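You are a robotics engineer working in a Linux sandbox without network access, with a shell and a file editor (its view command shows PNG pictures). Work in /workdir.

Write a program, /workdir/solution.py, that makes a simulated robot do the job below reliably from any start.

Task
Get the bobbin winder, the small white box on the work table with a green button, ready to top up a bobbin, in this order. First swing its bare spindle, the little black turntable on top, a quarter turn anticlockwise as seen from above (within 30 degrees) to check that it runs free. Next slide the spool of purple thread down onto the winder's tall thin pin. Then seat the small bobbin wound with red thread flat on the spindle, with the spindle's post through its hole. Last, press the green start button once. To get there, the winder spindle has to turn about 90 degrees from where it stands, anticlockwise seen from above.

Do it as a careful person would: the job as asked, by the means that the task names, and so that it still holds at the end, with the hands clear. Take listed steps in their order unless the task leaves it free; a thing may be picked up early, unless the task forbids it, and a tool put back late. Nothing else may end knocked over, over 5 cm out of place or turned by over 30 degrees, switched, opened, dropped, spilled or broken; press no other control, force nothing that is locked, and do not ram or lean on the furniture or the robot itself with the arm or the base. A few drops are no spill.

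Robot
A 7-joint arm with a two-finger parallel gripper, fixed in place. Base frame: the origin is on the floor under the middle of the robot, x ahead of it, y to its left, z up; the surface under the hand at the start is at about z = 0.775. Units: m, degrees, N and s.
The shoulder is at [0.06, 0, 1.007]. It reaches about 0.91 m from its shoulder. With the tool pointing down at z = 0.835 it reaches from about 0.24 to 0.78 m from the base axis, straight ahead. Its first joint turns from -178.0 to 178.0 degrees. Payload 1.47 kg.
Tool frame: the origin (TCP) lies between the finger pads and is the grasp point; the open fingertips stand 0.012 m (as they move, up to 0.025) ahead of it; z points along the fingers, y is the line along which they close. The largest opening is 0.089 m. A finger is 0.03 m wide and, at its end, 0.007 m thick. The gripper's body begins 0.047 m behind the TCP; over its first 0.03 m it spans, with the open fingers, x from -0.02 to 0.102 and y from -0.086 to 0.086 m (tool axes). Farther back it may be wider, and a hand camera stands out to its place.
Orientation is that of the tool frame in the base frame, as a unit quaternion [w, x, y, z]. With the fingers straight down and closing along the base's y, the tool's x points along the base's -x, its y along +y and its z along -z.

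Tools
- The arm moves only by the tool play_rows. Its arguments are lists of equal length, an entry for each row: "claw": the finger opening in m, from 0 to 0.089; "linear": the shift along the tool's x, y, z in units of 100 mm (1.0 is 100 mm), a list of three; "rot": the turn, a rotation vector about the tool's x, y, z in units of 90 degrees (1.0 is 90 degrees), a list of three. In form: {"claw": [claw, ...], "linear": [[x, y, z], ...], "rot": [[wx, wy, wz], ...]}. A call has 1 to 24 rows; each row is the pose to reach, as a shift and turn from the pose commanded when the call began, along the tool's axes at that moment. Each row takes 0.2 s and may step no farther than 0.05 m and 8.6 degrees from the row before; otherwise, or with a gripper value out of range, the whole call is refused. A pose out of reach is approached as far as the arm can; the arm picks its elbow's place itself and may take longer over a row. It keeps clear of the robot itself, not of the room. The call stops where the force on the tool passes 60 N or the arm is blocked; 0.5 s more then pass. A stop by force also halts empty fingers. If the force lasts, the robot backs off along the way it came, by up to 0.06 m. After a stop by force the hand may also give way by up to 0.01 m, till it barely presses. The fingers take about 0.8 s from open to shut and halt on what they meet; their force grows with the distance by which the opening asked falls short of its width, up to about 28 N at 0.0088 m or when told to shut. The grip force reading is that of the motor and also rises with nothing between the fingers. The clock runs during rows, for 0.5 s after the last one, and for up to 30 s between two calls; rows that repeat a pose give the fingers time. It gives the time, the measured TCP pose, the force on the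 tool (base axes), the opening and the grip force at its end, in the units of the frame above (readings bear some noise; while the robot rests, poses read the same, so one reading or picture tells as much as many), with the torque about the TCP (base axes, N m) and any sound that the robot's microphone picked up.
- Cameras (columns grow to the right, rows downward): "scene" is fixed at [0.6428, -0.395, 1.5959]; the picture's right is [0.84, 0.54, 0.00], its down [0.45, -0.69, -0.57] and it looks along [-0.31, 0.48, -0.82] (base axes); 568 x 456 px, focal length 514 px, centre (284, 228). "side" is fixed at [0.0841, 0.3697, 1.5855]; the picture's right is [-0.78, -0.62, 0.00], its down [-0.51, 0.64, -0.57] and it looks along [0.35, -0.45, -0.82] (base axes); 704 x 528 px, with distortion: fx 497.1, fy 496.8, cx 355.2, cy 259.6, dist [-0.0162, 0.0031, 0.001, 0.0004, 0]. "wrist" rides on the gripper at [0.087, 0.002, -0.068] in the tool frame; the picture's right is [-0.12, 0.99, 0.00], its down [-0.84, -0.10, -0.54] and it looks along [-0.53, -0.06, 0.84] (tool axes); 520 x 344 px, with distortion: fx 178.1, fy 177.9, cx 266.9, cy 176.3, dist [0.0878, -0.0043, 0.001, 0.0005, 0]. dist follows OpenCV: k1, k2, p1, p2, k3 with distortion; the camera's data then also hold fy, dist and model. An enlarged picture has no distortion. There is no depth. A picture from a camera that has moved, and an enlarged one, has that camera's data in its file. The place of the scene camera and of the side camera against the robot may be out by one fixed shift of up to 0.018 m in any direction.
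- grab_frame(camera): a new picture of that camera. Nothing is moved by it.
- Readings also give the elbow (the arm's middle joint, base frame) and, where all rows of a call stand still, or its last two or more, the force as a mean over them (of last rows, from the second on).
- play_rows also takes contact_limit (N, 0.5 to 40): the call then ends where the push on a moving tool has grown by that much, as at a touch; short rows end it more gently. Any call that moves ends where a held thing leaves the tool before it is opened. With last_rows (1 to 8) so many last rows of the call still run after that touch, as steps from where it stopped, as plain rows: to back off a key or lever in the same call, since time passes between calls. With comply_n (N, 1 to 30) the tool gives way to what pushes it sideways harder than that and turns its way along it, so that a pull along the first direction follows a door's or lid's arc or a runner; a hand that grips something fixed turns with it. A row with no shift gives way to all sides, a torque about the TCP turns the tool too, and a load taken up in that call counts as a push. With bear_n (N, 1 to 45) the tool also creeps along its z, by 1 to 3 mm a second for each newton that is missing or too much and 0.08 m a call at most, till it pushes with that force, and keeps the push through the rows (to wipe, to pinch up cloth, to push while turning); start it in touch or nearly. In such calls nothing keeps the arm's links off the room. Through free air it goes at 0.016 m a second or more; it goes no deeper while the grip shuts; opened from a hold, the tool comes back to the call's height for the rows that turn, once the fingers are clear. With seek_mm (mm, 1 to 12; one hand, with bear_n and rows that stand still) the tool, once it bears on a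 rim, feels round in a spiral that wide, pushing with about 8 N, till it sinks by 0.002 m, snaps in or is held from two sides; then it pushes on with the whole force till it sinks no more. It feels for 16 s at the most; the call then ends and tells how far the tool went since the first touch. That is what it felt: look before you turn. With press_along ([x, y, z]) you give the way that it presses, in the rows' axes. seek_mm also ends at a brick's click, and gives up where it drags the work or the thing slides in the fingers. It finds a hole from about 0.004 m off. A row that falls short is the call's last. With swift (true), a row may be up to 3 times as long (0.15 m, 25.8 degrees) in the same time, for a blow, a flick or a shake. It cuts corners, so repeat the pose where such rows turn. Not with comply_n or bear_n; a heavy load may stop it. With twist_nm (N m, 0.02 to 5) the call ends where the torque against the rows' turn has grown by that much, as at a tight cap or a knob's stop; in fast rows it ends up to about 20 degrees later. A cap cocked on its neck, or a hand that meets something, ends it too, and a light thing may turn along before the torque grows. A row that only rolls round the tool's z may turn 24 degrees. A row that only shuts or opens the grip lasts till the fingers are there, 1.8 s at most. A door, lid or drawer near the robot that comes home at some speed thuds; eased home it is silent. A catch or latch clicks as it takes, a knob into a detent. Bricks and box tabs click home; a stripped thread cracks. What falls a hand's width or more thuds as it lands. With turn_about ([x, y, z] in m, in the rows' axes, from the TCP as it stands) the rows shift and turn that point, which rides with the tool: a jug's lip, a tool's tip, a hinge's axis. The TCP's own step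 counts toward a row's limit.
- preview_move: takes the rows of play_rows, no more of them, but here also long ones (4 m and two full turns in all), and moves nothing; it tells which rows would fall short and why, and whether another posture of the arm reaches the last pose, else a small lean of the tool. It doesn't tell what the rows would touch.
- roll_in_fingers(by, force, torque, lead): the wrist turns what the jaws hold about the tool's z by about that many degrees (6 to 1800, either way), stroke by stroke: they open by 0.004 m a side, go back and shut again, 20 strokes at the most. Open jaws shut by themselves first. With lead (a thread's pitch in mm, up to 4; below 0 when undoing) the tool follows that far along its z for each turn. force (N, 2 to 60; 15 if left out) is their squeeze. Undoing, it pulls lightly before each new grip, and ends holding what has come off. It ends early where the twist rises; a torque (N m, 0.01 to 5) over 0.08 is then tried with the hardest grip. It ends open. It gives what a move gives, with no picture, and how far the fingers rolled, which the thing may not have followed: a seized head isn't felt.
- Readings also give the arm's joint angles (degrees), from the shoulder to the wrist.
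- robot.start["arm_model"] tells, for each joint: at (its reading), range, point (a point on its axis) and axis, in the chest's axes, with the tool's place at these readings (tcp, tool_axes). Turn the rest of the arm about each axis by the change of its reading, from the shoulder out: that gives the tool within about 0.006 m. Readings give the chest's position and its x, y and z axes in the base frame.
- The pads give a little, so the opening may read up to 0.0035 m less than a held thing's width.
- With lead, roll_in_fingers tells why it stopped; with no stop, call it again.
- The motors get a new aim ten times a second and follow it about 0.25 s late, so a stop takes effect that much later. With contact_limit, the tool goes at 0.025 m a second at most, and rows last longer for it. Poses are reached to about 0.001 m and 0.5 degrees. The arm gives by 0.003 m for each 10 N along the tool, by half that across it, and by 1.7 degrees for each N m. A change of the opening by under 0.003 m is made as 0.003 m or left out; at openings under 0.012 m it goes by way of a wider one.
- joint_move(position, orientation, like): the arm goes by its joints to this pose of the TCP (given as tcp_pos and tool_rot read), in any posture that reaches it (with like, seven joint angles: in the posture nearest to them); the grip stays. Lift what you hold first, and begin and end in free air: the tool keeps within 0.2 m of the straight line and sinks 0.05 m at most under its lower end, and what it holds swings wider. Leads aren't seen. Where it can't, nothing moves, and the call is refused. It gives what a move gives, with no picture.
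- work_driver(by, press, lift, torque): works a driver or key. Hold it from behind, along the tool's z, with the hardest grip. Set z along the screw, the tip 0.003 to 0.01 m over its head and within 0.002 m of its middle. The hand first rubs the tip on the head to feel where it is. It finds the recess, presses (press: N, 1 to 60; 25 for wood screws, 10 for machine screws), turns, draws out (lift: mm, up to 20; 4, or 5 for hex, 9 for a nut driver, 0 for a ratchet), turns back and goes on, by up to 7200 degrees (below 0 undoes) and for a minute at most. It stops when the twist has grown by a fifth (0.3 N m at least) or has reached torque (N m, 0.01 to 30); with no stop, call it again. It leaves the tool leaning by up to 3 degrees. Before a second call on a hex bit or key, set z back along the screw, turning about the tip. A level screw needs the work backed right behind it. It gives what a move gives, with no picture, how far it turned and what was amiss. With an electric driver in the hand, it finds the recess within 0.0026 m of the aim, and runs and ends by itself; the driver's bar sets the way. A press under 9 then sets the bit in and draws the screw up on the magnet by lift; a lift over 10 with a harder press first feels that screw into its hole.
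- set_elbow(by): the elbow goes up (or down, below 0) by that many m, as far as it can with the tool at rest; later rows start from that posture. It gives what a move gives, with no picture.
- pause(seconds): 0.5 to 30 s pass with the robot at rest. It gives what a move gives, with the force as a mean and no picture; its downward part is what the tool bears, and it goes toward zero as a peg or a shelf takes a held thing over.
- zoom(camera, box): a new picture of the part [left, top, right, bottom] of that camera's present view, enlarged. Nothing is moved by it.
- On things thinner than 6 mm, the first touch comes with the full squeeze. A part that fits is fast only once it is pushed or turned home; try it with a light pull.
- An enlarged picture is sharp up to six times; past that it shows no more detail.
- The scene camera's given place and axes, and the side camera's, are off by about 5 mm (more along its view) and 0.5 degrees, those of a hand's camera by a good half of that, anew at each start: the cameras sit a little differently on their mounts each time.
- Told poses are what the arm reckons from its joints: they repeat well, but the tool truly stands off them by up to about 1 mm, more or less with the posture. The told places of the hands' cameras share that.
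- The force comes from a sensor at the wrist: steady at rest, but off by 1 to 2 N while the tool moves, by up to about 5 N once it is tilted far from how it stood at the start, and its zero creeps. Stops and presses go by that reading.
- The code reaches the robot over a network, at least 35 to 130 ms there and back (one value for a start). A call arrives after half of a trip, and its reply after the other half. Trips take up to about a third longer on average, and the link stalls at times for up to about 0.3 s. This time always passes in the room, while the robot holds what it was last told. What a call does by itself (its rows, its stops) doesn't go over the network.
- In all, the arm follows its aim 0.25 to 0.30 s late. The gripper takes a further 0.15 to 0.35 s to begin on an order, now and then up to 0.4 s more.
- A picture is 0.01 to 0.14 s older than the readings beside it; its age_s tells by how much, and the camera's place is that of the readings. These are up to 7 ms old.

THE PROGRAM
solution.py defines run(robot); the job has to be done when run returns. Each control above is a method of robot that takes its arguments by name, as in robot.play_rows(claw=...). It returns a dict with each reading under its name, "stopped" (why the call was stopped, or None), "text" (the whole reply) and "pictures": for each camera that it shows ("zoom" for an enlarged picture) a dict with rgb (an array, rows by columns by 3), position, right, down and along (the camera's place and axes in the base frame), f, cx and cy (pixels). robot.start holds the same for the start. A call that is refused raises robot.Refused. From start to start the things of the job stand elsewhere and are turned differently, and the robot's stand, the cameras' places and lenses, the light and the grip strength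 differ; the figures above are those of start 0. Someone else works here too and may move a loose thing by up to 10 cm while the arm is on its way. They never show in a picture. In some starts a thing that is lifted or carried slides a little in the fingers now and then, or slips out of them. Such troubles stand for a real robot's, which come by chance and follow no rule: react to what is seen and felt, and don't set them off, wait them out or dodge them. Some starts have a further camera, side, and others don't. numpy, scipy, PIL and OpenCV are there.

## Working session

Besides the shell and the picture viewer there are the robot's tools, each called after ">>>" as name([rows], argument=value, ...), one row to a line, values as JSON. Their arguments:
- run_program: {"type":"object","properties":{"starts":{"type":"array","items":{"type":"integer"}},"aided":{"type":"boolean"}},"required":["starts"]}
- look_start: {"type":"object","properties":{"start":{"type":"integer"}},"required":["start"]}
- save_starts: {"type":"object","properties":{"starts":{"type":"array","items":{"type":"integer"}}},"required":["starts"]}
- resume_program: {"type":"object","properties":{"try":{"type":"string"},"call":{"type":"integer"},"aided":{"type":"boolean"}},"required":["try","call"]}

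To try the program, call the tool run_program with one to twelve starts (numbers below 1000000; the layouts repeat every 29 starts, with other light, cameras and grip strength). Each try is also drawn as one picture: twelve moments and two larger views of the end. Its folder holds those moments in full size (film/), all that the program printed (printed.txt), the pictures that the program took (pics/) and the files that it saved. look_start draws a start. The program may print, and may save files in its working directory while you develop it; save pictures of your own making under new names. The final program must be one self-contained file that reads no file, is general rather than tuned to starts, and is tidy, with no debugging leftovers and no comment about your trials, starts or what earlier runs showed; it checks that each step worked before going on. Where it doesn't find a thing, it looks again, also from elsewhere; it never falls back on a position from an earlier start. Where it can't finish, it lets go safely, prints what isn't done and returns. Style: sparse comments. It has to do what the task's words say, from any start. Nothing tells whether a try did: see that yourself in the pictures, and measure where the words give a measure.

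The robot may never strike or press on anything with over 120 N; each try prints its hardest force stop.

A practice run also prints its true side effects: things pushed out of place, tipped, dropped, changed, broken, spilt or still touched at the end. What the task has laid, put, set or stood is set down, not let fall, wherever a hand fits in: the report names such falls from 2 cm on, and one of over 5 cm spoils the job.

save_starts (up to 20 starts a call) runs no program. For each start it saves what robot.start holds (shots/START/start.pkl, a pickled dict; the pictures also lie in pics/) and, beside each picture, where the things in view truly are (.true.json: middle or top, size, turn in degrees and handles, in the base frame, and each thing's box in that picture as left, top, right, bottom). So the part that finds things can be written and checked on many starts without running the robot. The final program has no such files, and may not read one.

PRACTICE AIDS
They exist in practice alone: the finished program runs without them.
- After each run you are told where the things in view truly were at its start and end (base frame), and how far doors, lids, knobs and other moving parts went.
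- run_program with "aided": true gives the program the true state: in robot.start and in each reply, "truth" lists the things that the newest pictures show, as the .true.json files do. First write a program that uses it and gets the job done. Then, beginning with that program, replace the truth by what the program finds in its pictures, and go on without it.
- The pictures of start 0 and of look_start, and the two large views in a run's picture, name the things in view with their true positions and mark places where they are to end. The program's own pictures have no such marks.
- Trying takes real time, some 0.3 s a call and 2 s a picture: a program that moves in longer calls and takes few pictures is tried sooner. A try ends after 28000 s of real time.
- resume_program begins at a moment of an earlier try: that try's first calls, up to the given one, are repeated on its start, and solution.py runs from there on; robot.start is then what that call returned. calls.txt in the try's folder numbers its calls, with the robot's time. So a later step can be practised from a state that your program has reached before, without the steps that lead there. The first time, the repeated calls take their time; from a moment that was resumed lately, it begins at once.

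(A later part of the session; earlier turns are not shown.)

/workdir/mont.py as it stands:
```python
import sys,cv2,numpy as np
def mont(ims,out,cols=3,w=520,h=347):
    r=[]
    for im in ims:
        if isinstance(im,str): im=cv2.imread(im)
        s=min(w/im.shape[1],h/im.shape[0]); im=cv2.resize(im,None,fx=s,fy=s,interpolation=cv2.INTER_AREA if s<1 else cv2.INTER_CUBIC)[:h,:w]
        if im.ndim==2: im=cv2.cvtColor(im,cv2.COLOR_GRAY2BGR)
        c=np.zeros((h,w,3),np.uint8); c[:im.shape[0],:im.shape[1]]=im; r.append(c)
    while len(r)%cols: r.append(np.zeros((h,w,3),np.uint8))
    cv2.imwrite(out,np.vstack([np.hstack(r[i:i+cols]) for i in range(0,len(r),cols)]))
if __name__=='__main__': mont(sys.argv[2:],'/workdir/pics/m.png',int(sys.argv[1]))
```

```bash
cd /workdir && awk '/> put_on red/{f=1} f' runs/025_start72/trace.txt | awk '/> pick_up/{g=1} g' | cut -c1-190 | sed 's/ \+/ /g' | grep -v "green\|see_winder" | head -150
```

```text
 177 > pick_up Fix(red [ 42.3 445.7 742.3] tilt 0.6 m0.86 #65 err[ 0.3 -0.3 0.3]) -71.37 0
 179 . 0.0 [ 40.1 444.9 863. ] [ 0.1 -0.2 0.1] 0.0344 
 180 - go_to_best list1612 = Opt(-0.24 Pose([ 36.3 452.3 828.3] h-48 l0.0) w34) clear 1.32 j[ 36 17 58 130 -22 42 157] t293.0 
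 181 - locate #66 red [ 42.3 445.7 742.3] 0.008 = Fix(red [ 42. 446.1 742.1] tilt 0.2 m0.87 #66 err[0. 0.1 0.1]) 
 181 - settle [ 36. 452.7 763.1] [ 0. 0. 65.] 0.0006 = None [0.03, 0.51, -0.14] 
 183 - locate #67 red [ 42. 446.1 742.1] 0.008 = Fix(red [ 42.5 446. 741.8] tilt 0.3 m0.87 #67 err[ 0.5 -0. -0.2]) 
 184 . 0.0 [ 36.3 452.9 763.2] [0.1 0. 0.2] 0.02 
 185 > slide_on 
 185 > stand_over 0 0.011
 187 ! play_rows stopped in row 21: the held thing left the tool; the commanded pose is now the measured one None [0.3417, 0.4868, 0.8483] [-0.1, 0.2, -0.1]
Trying to seat the bobbin: the red bobbin slipped out of the fingers.
 187 > recover 
 189 > put_on red 1
 189 > find red [342.2 486.5 908.9] -71.37
 191 - locate #69 red [101.8 657.7 741.5] 0.02 = None (2s)
 192 - locate #70 red [864.1 -21. 741.5] 0.02 = None 
 193 - locate #71 red [285.9 472.5 741.5] 0.02 = Fix(red [286.4 473.7 751.8] tilt 0.6 m0.78 #71 err[-1.6 0.7 9.8]) 
 193 > survey [286.4 473.7 751.8]
 197 . 0.0 [ 255.8 410.7 1191.5] [-0.1 0.3 0.7] 0.0884 
 198 - go_to_best [Opt(0.00 Pose([ 255.5 410.8 1191.8] h65 l32.0) w89)] = Opt(0.00 Pose([ 255.5 410.8 1191.8] h65 l32.0) w89) clear 12.94 j[ 51 -27 10 118 8 57 -6] t327.6 
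 213 < survey = #73 (20s)
 213 > inspect red [286.4 473.7 751.8] -71.37
 215 . 0.0 [ 314.1 383.2 1192.1] [-0.1 0.4 0.9] 0.04 
 217 - go_to_best list84 = Opt(0.01 Pose([286.4 473.7 861.8] h-71 l0.0) w40) clear 2.30 j[ 38 20 29 112 -12 51 143] t367.0 
 218 - locate #82 red [286.4 473.7 751.8] 0.04 = Fix(red [288.2 473.4 742.1] tilt 0.3 m0.72 #82 err[0.2 0.4 0.1]) 
 219 - locate #83 red [288.2 473.4 742.1] 0.008 = Fix(red [288.3 473.3 742.3] tilt 0.4 m0.85 #83 err[0.3 0.3 0.3]) 
 219 < inspect = Fix(red [288.3 473.3 742.3] tilt 0.4 m0.85 #83 err[0.3 0.3 0.3]) (2s)
 219 < find = Fix(red [288.3 473.3 742.3] tilt 0.4 m0.85 #83 err[0.3 0.3 0.3]) (26s)
 219 > pick_up Fix(red [288.3 473.3 742.3] tilt 0.4 m0.85 #83 err[0.3 0.3 0.3]) -71.37 1
 221 . 0.0 [285.1 475.4 862. ] [0.2 0.1 0.3] 0.0348 
 222 - go_to_best list2444 = Opt(-0.96 Pose([288.3 473.3 828.3] h-69 l0.0) w34) clear 2.33 j[ 38 23 28 114 -14 46 143] t372.9 
 223 - locate #84 red [288.3 473.3 742.3] 0.008 = Fix(red [288.6 473. 741.9] tilt 0.5 m0.87 #84 err[ 0.6 -0. -0.1]) 
 224 - settle [288.6 473. 762.9] [ 0. 0. 65.] 0.0006 = None [-0.45, 0.14, -0.28] 
 226 - locate #85 red [288.6 473. 741.9] 0.008 = Fix(red [288.5 473.4 742.2] tilt 0.2 m0.87 #85 err[0.5 0.4 0.2]) 
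 227 . 0.0 [288.2 473. 762.8] [0.3 0.4 0.6] 0.0204 
 228 > slide_on 
 228 > stand_over 0 0.011
 228 - route Pose([288.2 473.1 792.4] h-69 l0.3) [Pose([398.4 488.8 878.9] h-69 l0.3), Pose([508.6 504.4 878.9] h-72 l0.0)] 0.1s
 231 - go_to_best list84 = Opt(0.00 Pose([508.6 504.4 878.9] h-72 l0.0) w40) clear 2.97 j[ 37 49 20 62 -16 72 128] t389.1 
 232 - locate #86 dark [525.5 454.2 785.9] 0.05248 [[ 0. 0. 1000.]] = Fix(dark [508.6 504.1 782.9] tilt 0.0 m0.91 #86 err[-0.4 0.1 -0.1]) 
 232 < stand_over = [508.6 504.1 793.9] 
 233 - locate #87 red [508.9 503.9 858.2] 0.008 = Fix(red [508.9 504. 857.8] tilt 0.2 m0.82 #87 err[-0.1 -0. -0.2]) 
 233 - look_at_held = False Held([-0.31, -0.0, 20.58] 0.2) 
 235 - go_to_best list21 = Opt(0.00 Pose([508.6 503.9 840.4] h-72 l0.2) w34) clear 1.71 j[ 37 51 20 65 -17 67 128] t392.4 
 235 > line_up [508.6 504.1 796.9] 0.0001925
 239 - settle [508.6 504.1 796.9] [-0.3 0. 26.5] 0.0001925 = None [0.22, 0.09, 0.23] 
 240 - locate #88 red [508.4 504. 802.6] 0.008 = Fix(red [508.6 503.8 802.4] tilt 0.5 m0.82 #88 err[ 0.6 -0.2 0.4]) 
 240 - look_at_held = False Held([-0.18, -0.0, 20.71] 0.1) 
 240 > push_down 0.8062 18
 241 . 0.0 [508.6 503.7 823.6] [0.1 0.2 0.3] 0.0204 
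 242 . -2.2 [508.7 503.7 821. ] [0.1 0.2 0.5] 0.0204 
 243 . -2.2 [508.7 503.7 821. ] [-1.1 -1.3 3.5] 0.0204 
 244 . -2.2 [508.7 503.8 820.9] [-2. -2.4 6.1] 0.0204 
 245 . -2.2 [508.7 503.8 820.8] [-0.8 -1.1 7. ] 0.0204 
 246 . -2.2 [508.8 503.9 820.5] [-1.6 -2.2 9.4] 0.0204 
 247 . -2.2 [508.6 504.1 820.2] [-1.8 -1.8 11.4] 0.0204 
 248 . -2.2 [508.6 504.1 819.9] [-0.9 -0.9 13.4] 0.0204 
 249 . -2.2 [508.8 503.8 819.7] [-1.7 -1.9 15.7] 0.0204 
 250 . -2.2 [508.8 503.9 818.9] [-0.5 -0.4 17.2] 0.0204 
 251 . -2.2 [508.8 504. 818.7] [-1.8 -2. 20.4] 0.0204 
 252 ~ spindle 89.6 -130.0 bobbin -64.0 [-0.05, 0.08, 0.0]
 252 . -2.2 [508.8 503.9 818.4] [-0.8 -1.4 22.1] 0.0204 
 253 . -2.2 [508.9 504.1 818.2] [-1.1 -1.8 23.5] 0.0204 
 254 ~ spindle 89.7 -130.0 bobbin -64.0 [-0.04, 0.06, 0.0]
 254 . -2.2 [508.8 504. 817.5] [-1.6 -1.7 25.6] 0.0204 
 255 ~ spindle 89.6 -130.0 bobbin -64.0 [-0.05, 0.06, 0.0]
 255 . -2.2 [508.6 503.8 815.3] [-0.6 -1.3 25.3] 0.0204 
 256 ~ spindle 89.7 -130.0 bobbin -64.0 [-0.08, 0.04, 0.0]
 256 . -2.3 [508.6 503.8 813.2] [-0.5 -1.3 25.7] 0.0204 
 257 . -2.2 [508.5 503.5 811.6] [-0. 0.3 25.9] 0.0204 
 258 . -2.2 [508.4 503.5 809.9] [-0.2 0.2 26.7] 0.0204 
 259 . -2.2 [508.5 503.5 809.9] [-1.1 -0.9 29. ] 0.0204 
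 260 . -2.2 [508.5 503.5 809.9] [-2.3 -2.4 31.9] 0.0204 
 261 . -2.2 [508.4 503.4 809.6] [-1.7 -2.2 34.4] 0.0204 
 262 . -2.2 [508.5 503.5 809.4] [-2.5 -3.1 36.1] 0.0204 
 263 ~ spindle 89.3 -130.0 bobbin -65.0 [-0.11, 0.17, -0.01]
 263 . -2.2 [508.7 503.4 808.6] [-1.1 -1.5 37.5] 0.0204 
 264 . -2.2 [508.7 503.4 808.5] [-1.5 -1.2 40.5] 0.0204 
 265 ~ spindle 89.1 -130.0 bobbin -65.0 [-0.16, 0.17, 0.0]
 265 ! play_rows stopped in row 3: the arm was blocked (hand on something outside); the commanded pose is now the measured one None [0.5086, 0.5033, 0.8085] [-0.9, -1.3, 2.6]
 265 . -2.2 [508.6 503.3 808.5] [-1.1 -1.9 43. ] 0.0204 
 266 ~ spindle 89.4 -130.0 bobbin -65.0 [0.06, 0.08, 0.0]
 266 . 12.8 [509.3 503.8 818.6] [ 0.3 -0.3 -4.4] 0.0204 
 266 < push_down = False 
 267 - locate #89 red [509.7 504.7 797.9] 0.008 = Fix(red [509.9 504.3 799. ] tilt 0.3 m0.73 #89 err[ 0.9 -0.7 -0. ]) 
 267 - look_at_held = True Held([0.24, -0.0, 19.62] -1.2) 
 268 ~ spindle 89.3 -130.0 bobbin -65.0 [0.01, 0.17, 0.0]
 269 ~ spindle 89.5 -131.0 bobbin -65.0 [0.0, 0.03, 0.0]
 270 ~ spindle 137.1 -131.0 bobbin -17.0 [-0.08, 0.09, 0.0]
 270 . 0.0 [509.1 504.1 819.8] [ 0. 0.4 -0.5] 0.034 
 271 > look_at_seat red
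 272 - locate #90 red [508.6 504.1 788.8] 0.015 = Fix(red [506.1 508.6 790.2] tilt 2.6 m0.85 #90 err[ 0.1 -0.4 0.2]) 
 272 < look_at_seat = Fix(red [506.1 508.6 790.2] tilt 2.6 m0.85 #90 err[ 0.1 -0.4 0.2]) 
 272 > press_start 0
 272 > stand_over 0 0.011
 275 . 0.0 [508.9 503.4 878.9] [ 0.3 -0.1 0.3] 0.04 
 275 - go_to_best list84 = Opt(0.00 Pose([508.6 504.1 878.9] h-72 l0.0) w40) clear 2.97 j[ 37 49 20 62 -16 72 127] t444.2 
 276 - locate #91 dark [522.6 458.8 785.9] 0.05248 [[ 0. 0. 1000.]] = None 
 276 - locate #91 red [522.6 458.8 785.9] 0.05248 [[ 0. 0. 1000.]] = Fix(red [506.1 509. 789.8] tilt 2.5 m0.74 #91 err[ 0.1 0. -0.2]) 
 276 < stand_over = [505.9 509.5 793.9] 
 276 > press_on [522.6 458.8 785.9] 0.008 0 0.0012
 278 . 0.0 [509. 503.4 878.9] [ 0.3 -0.2 0.3] 0.0 
 280 - go_to_best list21 = Opt(0.46 Pose([522.6 458.8 839.4] h-30 l0.0) w0) clear 0.90 j[ 32 44 19 76 -15 62 83] t451.3 
 280 - settle [522.6 458.8 814.4] [ 0. 0. 25.] 0.001 = None [-0.36, -0.05, -0.05] 
 281 > push_down 0.8034 45 0.0012
 282 . 0.0 [522.3 458.9 814.2] [ 0.4 -0.1 0.4] 0.0 
 283 . -1.2 [522.2 459. 812.8] [ 0.2 -0.1 0.4] 0.0 
 284 . -1.2 [522.2 459. 812.2] [ 0.3 -0.1 0.4] 0.0 
 285 . -1.2 [522.2 458.8 810.9] [ 0.3 -0.3 0.5] 0.0 
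 286 . -1.2 [522.3 459. 810.1] [-0.1 -0.8 1.9] 0.0 
 287 . -1.2 [522.3 459. 809.7] [-0.6 -1.2 3.8] 0.0 
 288 . -1.2 [522.5 458.9 809.2] [-0.9 -1.5 4.9] 0.0 
 289 . -1.2 [522.5 458.8 809.2] [1.3 0.7 4.8] 0.0 
 290 . -1.2 [522.3 459. 808.3] [ 0.5 -0.8 5.7] 0.0 
 291 ! play_rows None click [0.5223, 0.459, 0.8079] [0.5, 0.1, 6.8]
 291 . -1.2 [522.3 459. 807.9] [ 0.3 -0. 6.7] 0.0 click
 292 . -1.2 [522.4 458.9 807.5] [-0.1 -0.4 7.8] 0.0 
 293 . -1.2 [522.4 458.9 807.2] [-0.3 -0.7 8.4] 0.0 
 294 . -1.2 [522.4 458.9 807.1] [-1. -1.5 10.1] 0.0 
 295 . -1.2 [522.4 458.9 807. ] [-1.8 -2.2 11.7] 0.0 
 296 . -1.2 [522.3 458.8 807. ] [-0.4 -0.8 12. ] 0.0 
 297 . -1.2 [522.3 458.8 807. ] [-1.7 -2.2 14.9] 0.0 
 298 . 3.2 [522.5 458.8 808.6] [ 0.3 -1.3 5.5] 0.0 
 299 . 1.5 [522.2 458.8 809.1] [ 0.9 -0.9 4.2] 0.0 
 300 . 1.2 [522.6 458.9 810. ] [ 1.3 -0.3 3. ] 0.0 
 301 . 1.2 [522.4 458.9 810.1] [2.1 0. 2.4] 0.0 
 302 . -1.5 [522.4 458.9 810. ] [ 1.1 -0.3 3. ] 0.0 
 303 . 1.2 [522.1 458.9 810.2] [1. 0.1 1.1] 0.0 
 303 < push_down = True 
 303 < press_on = True 
 307 . 0.0 [ 366. 314.3 1190.6] [0.6 0.1 1.1] 0.0884 
 307 - go_to_best [Opt(0.00 Pose([ 366.7 315.4 1191.8] h46 l32.0) w89)] = Opt(0.00 Pose([ 366.7 315.4 1191.8] h46 l32.0) w89) clear 12.94 j[ 33 -31 9 121 8 57 -6] t490.8 
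The winder is ready and started.
END calls 307 pictures 91
```

```bash
cd /workdir && grep -n -B6 "not between" runs/025_start69/trace.txt | cut -c1-220 | sed 's/ \+/ /g'; grep -n -B7 "no longer" runs/025_start91/trace.txt | cut -c1-220 | sed 's/ \+/ /g'
```

```text
52- 64 - locate #25 dark [565.7 388. 785.3] 0.05248 [[ 0. 0. 1000.]] = Fix(dark [553.7 440. 780.9] tilt 0.0 m0.90 #25 err[-0.3 1. -5.1]) 
53- 64 - see_winder #25 [560.1 413.9 785.3] 0.05 = True [553.81, 439.21, 782.26] 1.0012 43.99 pin -0.0004-0.0952j 
54- 64 < stand_over = [553.8 439.2 782.3] 
55- 66 . 0.0 [553.8 438.8 867.9] [-0. 0.1 -0.2] 0.0301 
56- 67 - go_to_best list15 = Opt(0.00 Pose([553.8 439.2 841.3] h-78 l0.0) w30) clear 2.38 j[ 43 45 -2 72 1 63 119] t98.7 
57- 69 - locate #26 dark [553.8 439.2 782.3] 0.008 = None 
58:Trying to turn the spindle: the spindle is not between the fingers.
--
65- 76 - locate #27 dark [565.8 387.9 785.3] 0.05248 [[ 0. 0. 1000.]] = Fix(dark [553.9 439.9 780.7] tilt 0.0 m0.90 #27 err[-0.1 0.9 -5.3]) 
66- 76 - see_winder #27 [559.7 413.6 785.3] 0.05 = True [554.05, 439.05, 782.26] 0.9995 43.90 pin -0.0004-0.0952j 
67- 76 < stand_over = [554.1 439.1 782.3] 
68- 78 . 0.0 [553.5 439.5 867.4] [ 0.2 -0.1 -0.2] 0.0301 
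69- 79 - go_to_best list15 = Opt(0.00 Pose([554.1 439.1 841.3] h-78 l0.0) w30) clear 2.38 j[ 43 45 -2 72 2 62 118] t117.4 
70- 81 - locate #28 dark [554.1 439.1 782.3] 0.008 = None 
71:Trying to turn the spindle: the spindle is not between the fingers.
--
78- 88 - locate #29 dark [565.8 388. 785.3] 0.05248 [[ 0. 0. 1000.]] = Fix(dark [553.8 440. 780.7] tilt 0.0 m0.90 #29 err[-0.2 1. -5.3]) 
79- 88 - see_winder #29 [559.9 413.5 785.3] 0.05 = True [554.0, 439.14, 782.26] 1.0004 43.97 pin -0.0004-0.0952j 
80- 88 < stand_over = [554. 439.1 782.3] 
81- 90 . 0.0 [553.6 439.2 867.5] [ 0.1 -0.1 -0.4] 0.0301 
82- 91 - go_to_best list15 = Opt(0.00 Pose([554. 439.1 841.3] h-78 l0.0) w30) clear 2.38 j[ 42 45 -1 72 1 63 119] t136.6 
83- 93 - locate #30 dark [554. 439.1 782.3] 0.008 = None 
84:Trying to turn the spindle: the spindle is not between the fingers.
73- 101 - locate #40 purple [327.2 113.8 766.9] 0.008 = Fix(purple [327.4 113.7 767.4] tilt 0.2 m0.66 #40 err[ 0.4 -1.3 -0.6]) 
74- 101 < inspect = Fix(purple [327.4 113.7 767.4] tilt 0.2 m0.66 #40 err[ 0.4 -1.3 -0.6]) (2s)
75- 101 < find = Fix(purple [327.4 113.7 767.4] tilt 0.2 m0.66 #40 err[ 0.4 -1.3 -0.6]) (23s)
76- 101 > pick_up Fix(purple [327.4 113.7 767.4] tilt 0.2 m0.66 #40 err[ 0.4 -1.3 -0.6]) 96.95 0
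77- 104 . 0.0 [327.5 114. 846.4] [ 0.4 -0.2 -0.2] 0.044 
78- 104 - go_to_best list8370 = Opt(-1.40 Pose([327.4 113.7 845.9] h93 l0.0) w44) clear 2.54 j[ 32 -24 -9 162 -6 42 -65] t163.8 
79- 105 - locate #41 purple [327.4 113.7 767.4] 0.008 = None 
80:Trying to slide the spool onto the pin: the purple spool is no longer where it was.
```

```bash
cd /workdir && sed -n 1,50p runs/025_start69/trace.txt | cut -c1-200 | sed 's/ \+/ /g' | grep -v green; sed -n 84,125p runs/025_start69/trace.txt | cut -c1-200 | sed 's/ \+/ /g' | grep -v green; cat show2.py
```

```text
 0 > turn_spindle 0
 1 ~ spindle -0.0 -136.0 bobbin 29.0 [0.03, 0.04, 0.0]
 1 > find_winder 
 3 - see_winder #2 [355.5 879.6 822.3] 0.02 = False False 
 4 - locate #3 dark [572.2 385.8 822.3] 0.05248 [[ 0. 0. 1000.]] = Fix(dark [547.5 439.1 780.4] tilt 0.0 m0.96 #3 err[-6.5 0.1 -5.6]) 
 4 - see_winder #3 [573. 385.5 822.3] 0.02 = True [547.54, 439.17, 780.43] 1.0147 44.34 pin -0.0000-0.0950j 
 4 > survey [559.9 387.4 783.4]
 7 - go_to_best [Opt(0.00 Pose([ 397.8 274. 1194.9] h39 l32.0) w89)] = Opt(0.00 Pose([ 397.8 274. 1194.9] h39 l32.0) w89) clear 13.06 j[ 50 -30 -7 120 -6 58 5] t11.5 
 22 < survey = #5 (19s)
 22 - locate #5 dark [562.5 382. 783.4] 0.05248 [[ 0. 0. 1000.]] = Fix(dark [554.4 436.9 766.5] tilt 0.0 m0.96 #5 err[ 0.4 -2.1 -19.5]) 
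 22 - see_winder #5 [559.9 387.4 783.4] 0.12 = True [554.42, 436.9, 766.53] 1.0276 43.64 pin -0.0000-0.0950j 
 22 > calibrate 
 22 > stand_over 0 0
 24 . 0.0 [ 437.9 224.1 1195. ] [-0.8 -0.2 -1.4] 0.04 
 26 - go_to_best list84 = Opt(0.01 Pose([554.4 436.9 851.5] h-79 l0.0) w40) clear 2.84 j[ 41 44 0 72 -1 64 120] t49.6 
 27 - locate #14 dark [562.9 399.3 769.5] 0.05248 [[ 0. 0. 1000.]] = Fix(dark [551.6 446.7 781. ] tilt 0.0 m0.91 #14 err[-2.4 7.7 -5. ]) 
 27 - see_winder #14 [560.3 410.6 769.5] 0.05 = True [551.58, 446.7, 780.99] 1.0130 44.02 pin -0.0000-0.0950j 
 27 < stand_over = [551.6 446.7 781. ] 
 29 - go_to_best list84 = Opt(0.06 Pose([551.6 446.7 851. ] h-93 l0.0) w40) clear 2.69 j[ 44 46 -2 70 2 65 134] t51.8 
 30 - locate #15 dark [551.6 446.7 781. ] 0.012 = Fix(dark [553.2 446.7 781.5] tilt 0.0 m0.87 #15 err[-0.8 7.7 -4.5]) 
 30 - route Pose([551.3 446.7 851. ] h-93 l0.0) [Pose([534.6 447.5 853.5] h-3 l25.0), Pose([517.8 448.3 853.5] h-3 l25.0)] 0.2s
 33 - go_to_best list84 = Opt(0.50 Pose([517.8 448.3 853.5] h-3 l25.0) w40) clear 1.62 j[ 48 31 1 100 -34 38 76] t58.4 
 34 - locate #16 dark [551.6 446.7 781. ] 0.012 = Fix(dark [549. 438.4 779.2] tilt 0.0 m0.85 #16 err[-5. -0.6 -6.8]) 
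 36 - go_to_best list84 = Opt(0.06 Pose([551.6 446.7 851. ] h-3 l0.0) w40) clear 2.69 j[ 34 46 13 70 -10 65 50] t61.0 
 37 - locate #17 dark [551.6 446.7 781. ] 0.012 = Fix(dark [546.3 438.7 781.5] tilt 0.0 m0.92 #17 err[-7.7 -0.3 -4.5]) 
 39 - go_to_best list84 = Opt(0.00 Pose([551.6 446.7 941. ] h42 l0.0) w40) clear 3.43 j[ 30 44 21 60 -15 78 7] t64.5 
 40 - locate #18 dark [551.6 446.7 781. ] 0.012 = Fix(dark [549.2 433.2 781.7] tilt 0.0 m0.88 #18 err[-4.8 -5.8 -4.3]) 
 42 - go_to_best list84 = Opt(0.06 Pose([551.6 446.7 851. ] h87 l0.0) w40) clear 2.69 j[ 26 49 27 69 -22 67 -34] t67.7 
 43 - locate #19 dark [551.6 446.7 781. ] 0.012 = Fix(dark [554.5 431.8 782. ] tilt 0.0 m0.89 #19 err[ 0.5 -7.2 -4. ]) 
 46 - go_to_best list84 = Opt(0.00 Pose([574.3 421.7 853.5] h132 l25.0) w40) clear 3.05 j[ 24 50 12 64 16 71 -106] t72.8 
 47 - locate #20 dark [551.6 446.7 781. ] 0.012 = Fix(dark [559.6 434.7 779.8] tilt 0.0 m0.89 #20 err[ 5.6 -4.3 -6.2]) 
 49 - go_to_best list84 = Opt(0.06 Pose([551.6 446.7 851. ] h177 l0.0) w40) clear 2.69 j[ 35 46 11 69 -9 66 -130] t76.5 
 50 - locate #21 dark [551.6 446.7 781. ] 0.012 = Fix(dark [561.4 439.6 781.8] tilt 0.0 m0.88 #21 err[ 7.4 0.6 -4.2]) 
 50 - solve_mount list7 list7 = [[ 6.7 -0.7 -0.1 1.3 2.4 0.2], [554.1 439.1 782.3]] 
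 50 > measure_pin 
 50 > stand_over -0.0000-0.0950j 0.0432
 52 - go_to_best list84 = Opt(0.06 Pose([618.5 377.5 909.2] h139 l0.0) w40) clear 4.84 j[ 32 46 4 60 -3 74 -104] t79.7 
 53 - locate #22 dark [566.1 388.1 784. ] 0.05248 [[ 0. 0. 1000.]] = Fix(dark [554.2 439.4 781. ] tilt 0.0 m0.76 #22 err[ 0.2 0.4 -5. ]) 
 53 - see_winder #22 [557.6 420.8 784. ] 0.05 = True [554.13, 439.37, 782.26] 0.9974 44.05 pin -0.0000-0.0950j 
 53 < stand_over = [620. 371.3 825.5] 
 55 - go_to_best list84 = Opt(0.05 Pose([620. 371.3 880.5] h139 l0.0) w40) clear 3.63 j[ 31 46 4 64 -3 70 -104] t81.6 
 58 - go_to_best list84 = Opt(0.01 Pose([620. 371.3 880.5] h64 l0.0) w40) clear 3.63 j[ 39 46 -10 64 7 70 -33] t86.0 
 59 - locate_pin [#23, #24] [620. 371.3 780. ] = [619.9 370.9 780. ] 
 59 > stand_over 0 0
 63 - go_to_best list84 = Opt(0.02 Pose([554.1 439.4 867.3] h-78 l0.0) w40) clear 2.87 j[ 43 44 -2 70 1 66 120] t95.2 
Trying to turn the spindle: the spindle is not between the fingers.
 93 > recover 
 96 > turn_spindle 3
 96 > stand_over 0 0
 99 . 0.0 [554.1 439.3 867.5] [-0.1 -0.4 -0.3] 0.04 
 99 - go_to_best list84 = Opt(0.02 Pose([554. 439.1 867.3] h-78 l0.0) w40) clear 2.87 j[ 42 44 -1 70 1 66 120] t151.8 
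 100 - locate #31 dark [565.8 388.1 785.3] 0.05248 [[ 0. 0. 1000.]] = Fix(dark [553.8 440.1 780.8] tilt 0.0 m0.90 #31 err[-0.2 1.1 -5.2]) 
 100 - see_winder #31 [559.9 413.6 785.3] 0.05 = True [553.99, 439.26, 782.26] 1.0005 43.97 pin -0.0004-0.0952j 
 100 < stand_over = [554. 439.3 782.3] 
 102 . 0.0 [554.1 439.3 867.5] [-0. -0.4 -0.3] 0.0301 
 103 - go_to_best list15 = Opt(0.00 Pose([554. 439.3 841.3] h-78 l0.0) w30) clear 2.38 j[ 42 45 -1 72 1 63 119] t155.4 
 105 - locate #32 dark [554. 439.3 782.3] 0.008 = Fix(dark [554.2 439.7 781.9] tilt 0.0 m0.81 #32 err[ 0.2 0.7 -4.1]) 
 106 - settle [554.2 439.3 782.3] [ 0. 0. 29.] 0.0004 = None [0.03, -0.11, 0.06] 
 107 ~ spindle 0.4 -136.0 bobbin 29.0 [-0.01, 0.0, -0.01]
 107 . 0.0 [553.9 439.5 811.2] [-0.2 -0.1 -0.3] 0.0048 
 108 ~ spindle 90.3 -136.0 bobbin 29.0 [0.06, 0.02, -0.01]
 109 . 0.0 [554. 439.5 811.2] [ 0.2 -0.2 -0.2] 0.0301 
 110 > put_on purple 0
 110 > find purple [387.8 307.5 547.6] 144.2
 112 - locate #34 purple [237.2 574.2 762. ] 0.02 = Fix(purple [233.4 575.1 770.3] tilt 0.7 m0.71 #34 err[-5.6 -0.9 4.3]) 
 112 > survey [233.4 575.2 770.3]
 112 - route Pose([554.6 439.2 876.6] h11 l0.2) [Pose([ 369.3 442.9 1065. ] h74 l32.0), Pose([ 184. 446.7 1196.7] h74 l32.0)] 0.3s
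 116 . 0.0 [ 183.9 447.8 1196.7] [-0.6 0. -1.1] 0.0888 
 117 - go_to_best [Opt(0.00 Pose([ 184. 446.7 1196.7] h74 l32.0) w89)] = Opt(0.00 Pose([ 184. 446.7 1196.7] h74 l32.0) w89) clear 13.06 j[ 57 -25 13 116 9 58 -6] t183.2 
 132 < survey = #36 (22s)
 132 > inspect purple [233.4 575.2 770.3] 144.2
 134 . 0.0 [ 246.2 429.4 1197.9] [-0.8 -0.1 -1.2] 0.0397 
 135 - go_to_best list84 = Opt(0.79 Pose([233.4 575.2 930.3] h148 l0.0) w40) clear 1.86 j[ 66 27 9 87 -4 66 -72] t221.1 
 136 - locate #45 purple [233.4 575.2 770.3] 0.04 = Fix(purple [239.5 575.2 761.2] tilt 0.1 m0.68 #45 err[ 0.5 -0.8 -4.8]) 
 137 - locate #46 purple [239.5 575.2 761.2] 0.008 = Fix(purple [239.2 575.3 761.7] tilt 0.1 m0.68 #46 err[ 0.2 -0.7 -4.3]) 
 137 < inspect = Fix(purple [239.2 575.3 761.7] tilt 0.1 m0.68 #46 err[ 0.2 -0.7 -4.3]) (2s)
 137 < find = Fix(purple [239.2 575.3 761.7] tilt 0.1 m0.68 #46 err[ 0.2 -0.7 -4.3]) (26s)
 137 > pick_up Fix(purple [239.2 575.3 761.7] tilt 0.1 m0.68 #46 err[ 0.2 -0.7 -4.3]) 144.2 0
 140 . 0.0 [224.7 568.5 838.7] [-0.1 -0.3 -0.8] 0.0445 
 140 - go_to_best list8370 = Opt(0.03 Pose([224.1 569. 838.5] h203 l-12.0) w44) clear 1.50 j[ 64 28 15 104 -24 44 -110] t229.5 
 141 - locate #47 purple [239.2 575.3 761.7] 0.008 = Fix(purple [240.1 575.9 761.7] tilt 0.1 m0.71 #47 err[ 1.1 -0.1 -4.3]) 
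 142 - settle [237.5 574.8 774.9] [ 0. 0. 65.] 0.0006 = None [0.36, 0.45, -0.16] 
 144 - locate #48 purple [240.1 575.9 761.7] 0.008 = Fix(purple [240.3 576. 762.1] tilt 0.1 m0.66 #48 err[ 1.3 -0. -3.9]) 
 145 . 0.0 [237.7 574.8 775.4] [-0.1 -0.2 -0.7] 0.0304 
 146 > slide_on 
 146 > stand_over -0.0004-0.0952j 0.0432
import sys,pickle,cv2
from mont import mont
ims=[]
for a in sys.argv[1:]:
    if 'start' in a: D=pickle.load(open(f'/workdir/runs/{a}/drawn.pkl','rb')); r=a.split('start')[1]; continue
    for n in range(int(a.split('-')[0]),int(a.split('-')[-1])+1):
        im=cv2.imdecode(D[n],1); cv2.putText(im,f'{r}:{n}',(5,30),0,1,(0,0,255),2); ims.append(im)
c=2 if len(ims)<5 else 3 if len(ims)<13 else 4 if len(ims)<21 else 6
mont(ims,'/workdir/pics/m.png',c,1560//c,1032//c)
```

```bash
cd /workdir && python3 show2.py 025_start91 40 41 && cp pics/m.png pics/m1.png; sed -n 80,100p runs/025_start91/trace.txt | cut -c1-200 | sed 's/ \+/ /g'
```

```text
Trying to slide the spool onto the pin: the purple spool is no longer where it was.
 105 > recover 
 107 > put_on purple 1
 107 > find purple [327.5 113.2 906.3] 96.95
 109 - locate #43 purple [376.4 126.9 768.4] 0.02 = Fix(purple [379.4 123.4 776.3] tilt 0.4 m0.77 #43 err[ 0.4 -2.6 8.3]) 
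 109 > survey [379.3 123.4 776.3]
 112 . 0.0 [ 359.9 116.1 1200.3] [-0.2 -0.7 -1.3] 0.0884 
 112 - go_to_best [Opt(0.00 Pose([ 360.1 115.6 1200. ] h21 l29.8) w89)] = Opt(0.00 Pose([ 360.1 115.6 1200. ] h21 l29.8) w89) clear 11.92 j[ 11 -50 5 129 7 71 -6] t178.1 
 127 < survey = #45 (20s)
 127 > inspect purple [379.3 123.4 776.3] 96.95
 129 . 0.0 [ 382.8 55.1 1199.3] [-0.1 -0.7 -1.1] 0.0396 
 130 - go_to_best list84 = Opt(0.01 Pose([379.3 123.4 886.3] h96 l0.0) w40) clear 4.36 j[ 31 -19 -10 150 -4 49 -72] t214.0 
 131 - locate #54 purple [379.3 123.4 776.3] 0.04 = Fix(purple [379.1 125. 766.1] tilt 0.5 m0.69 #54 err[ 0.1 -1. -1.9]) 
 132 - locate #55 purple [379.1 125. 766.1] 0.008 = Fix(purple [379.1 125.6 767.3] tilt 0.2 m0.70 #55 err[ 0.1 -0.4 -0.7]) 
 132 < inspect = Fix(purple [379.1 125.6 767.3] tilt 0.2 m0.70 #55 err[ 0.1 -0.4 -0.7]) (2s)
 132 < find = Fix(purple [379.1 125.6 767.3] tilt 0.2 m0.70 #55 err[ 0.1 -0.4 -0.7]) (23s)
 132 > pick_up Fix(purple [379.1 125.6 767.3] tilt 0.2 m0.70 #55 err[ 0.1 -0.4 -0.7]) 96.95 1
 135 . 0.0 [379.3 125.5 845.5] [ 0.3 0. -0.1] 0.0449 
 135 - go_to_best list12690 = Opt(-1.40 Pose([379.1 125.6 845.8] h98 l0.0) w44) clear 4.05 j[ 31 -13 -10 152 -4 40 -74] t220.0 
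 136 - locate #56 purple [379.1 125.6 767.3] 0.008 = Fix(purple [379.1 125.6 767.4] tilt 0.2 m0.69 #56 err[ 0.1 -0.4 -0.6]) 
 136 - settle [379.1 125.6 780.9] [ 0. 0. 65.] 0.0006 = None [-0.09, 0.39, 0.41] 
```

View /workdir/pics/m1.png

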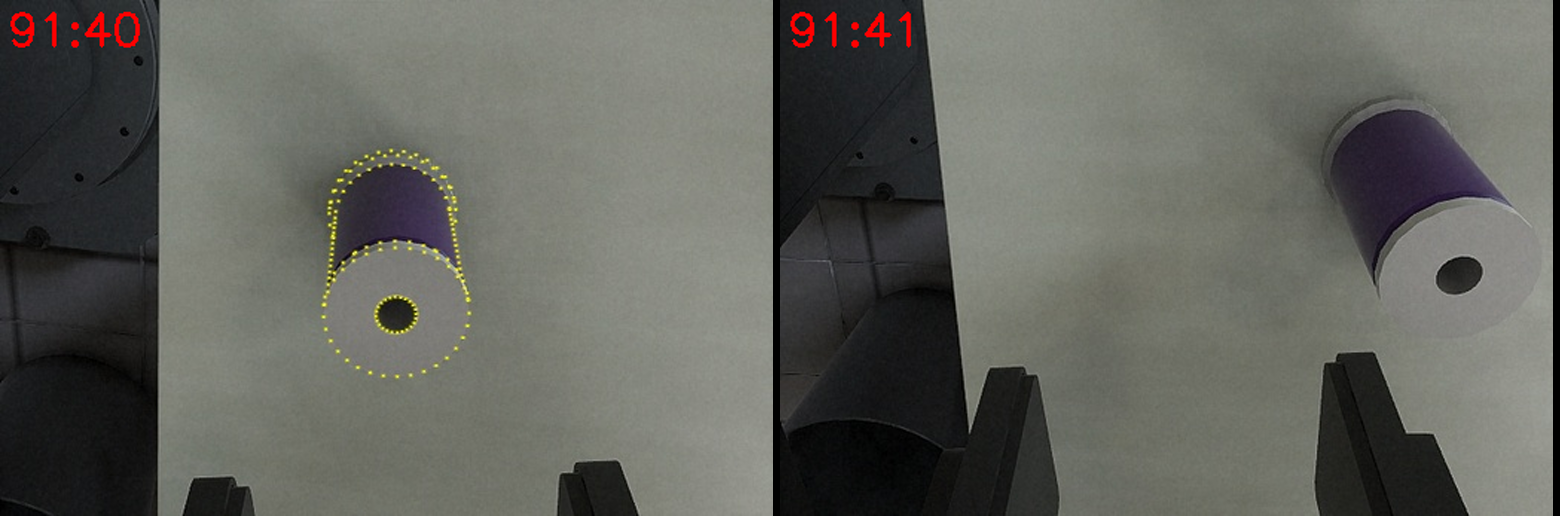

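```bash
cd /workdir && python3 show2.py 025_start69 16 20 26 32
```

```text
(no output)
```

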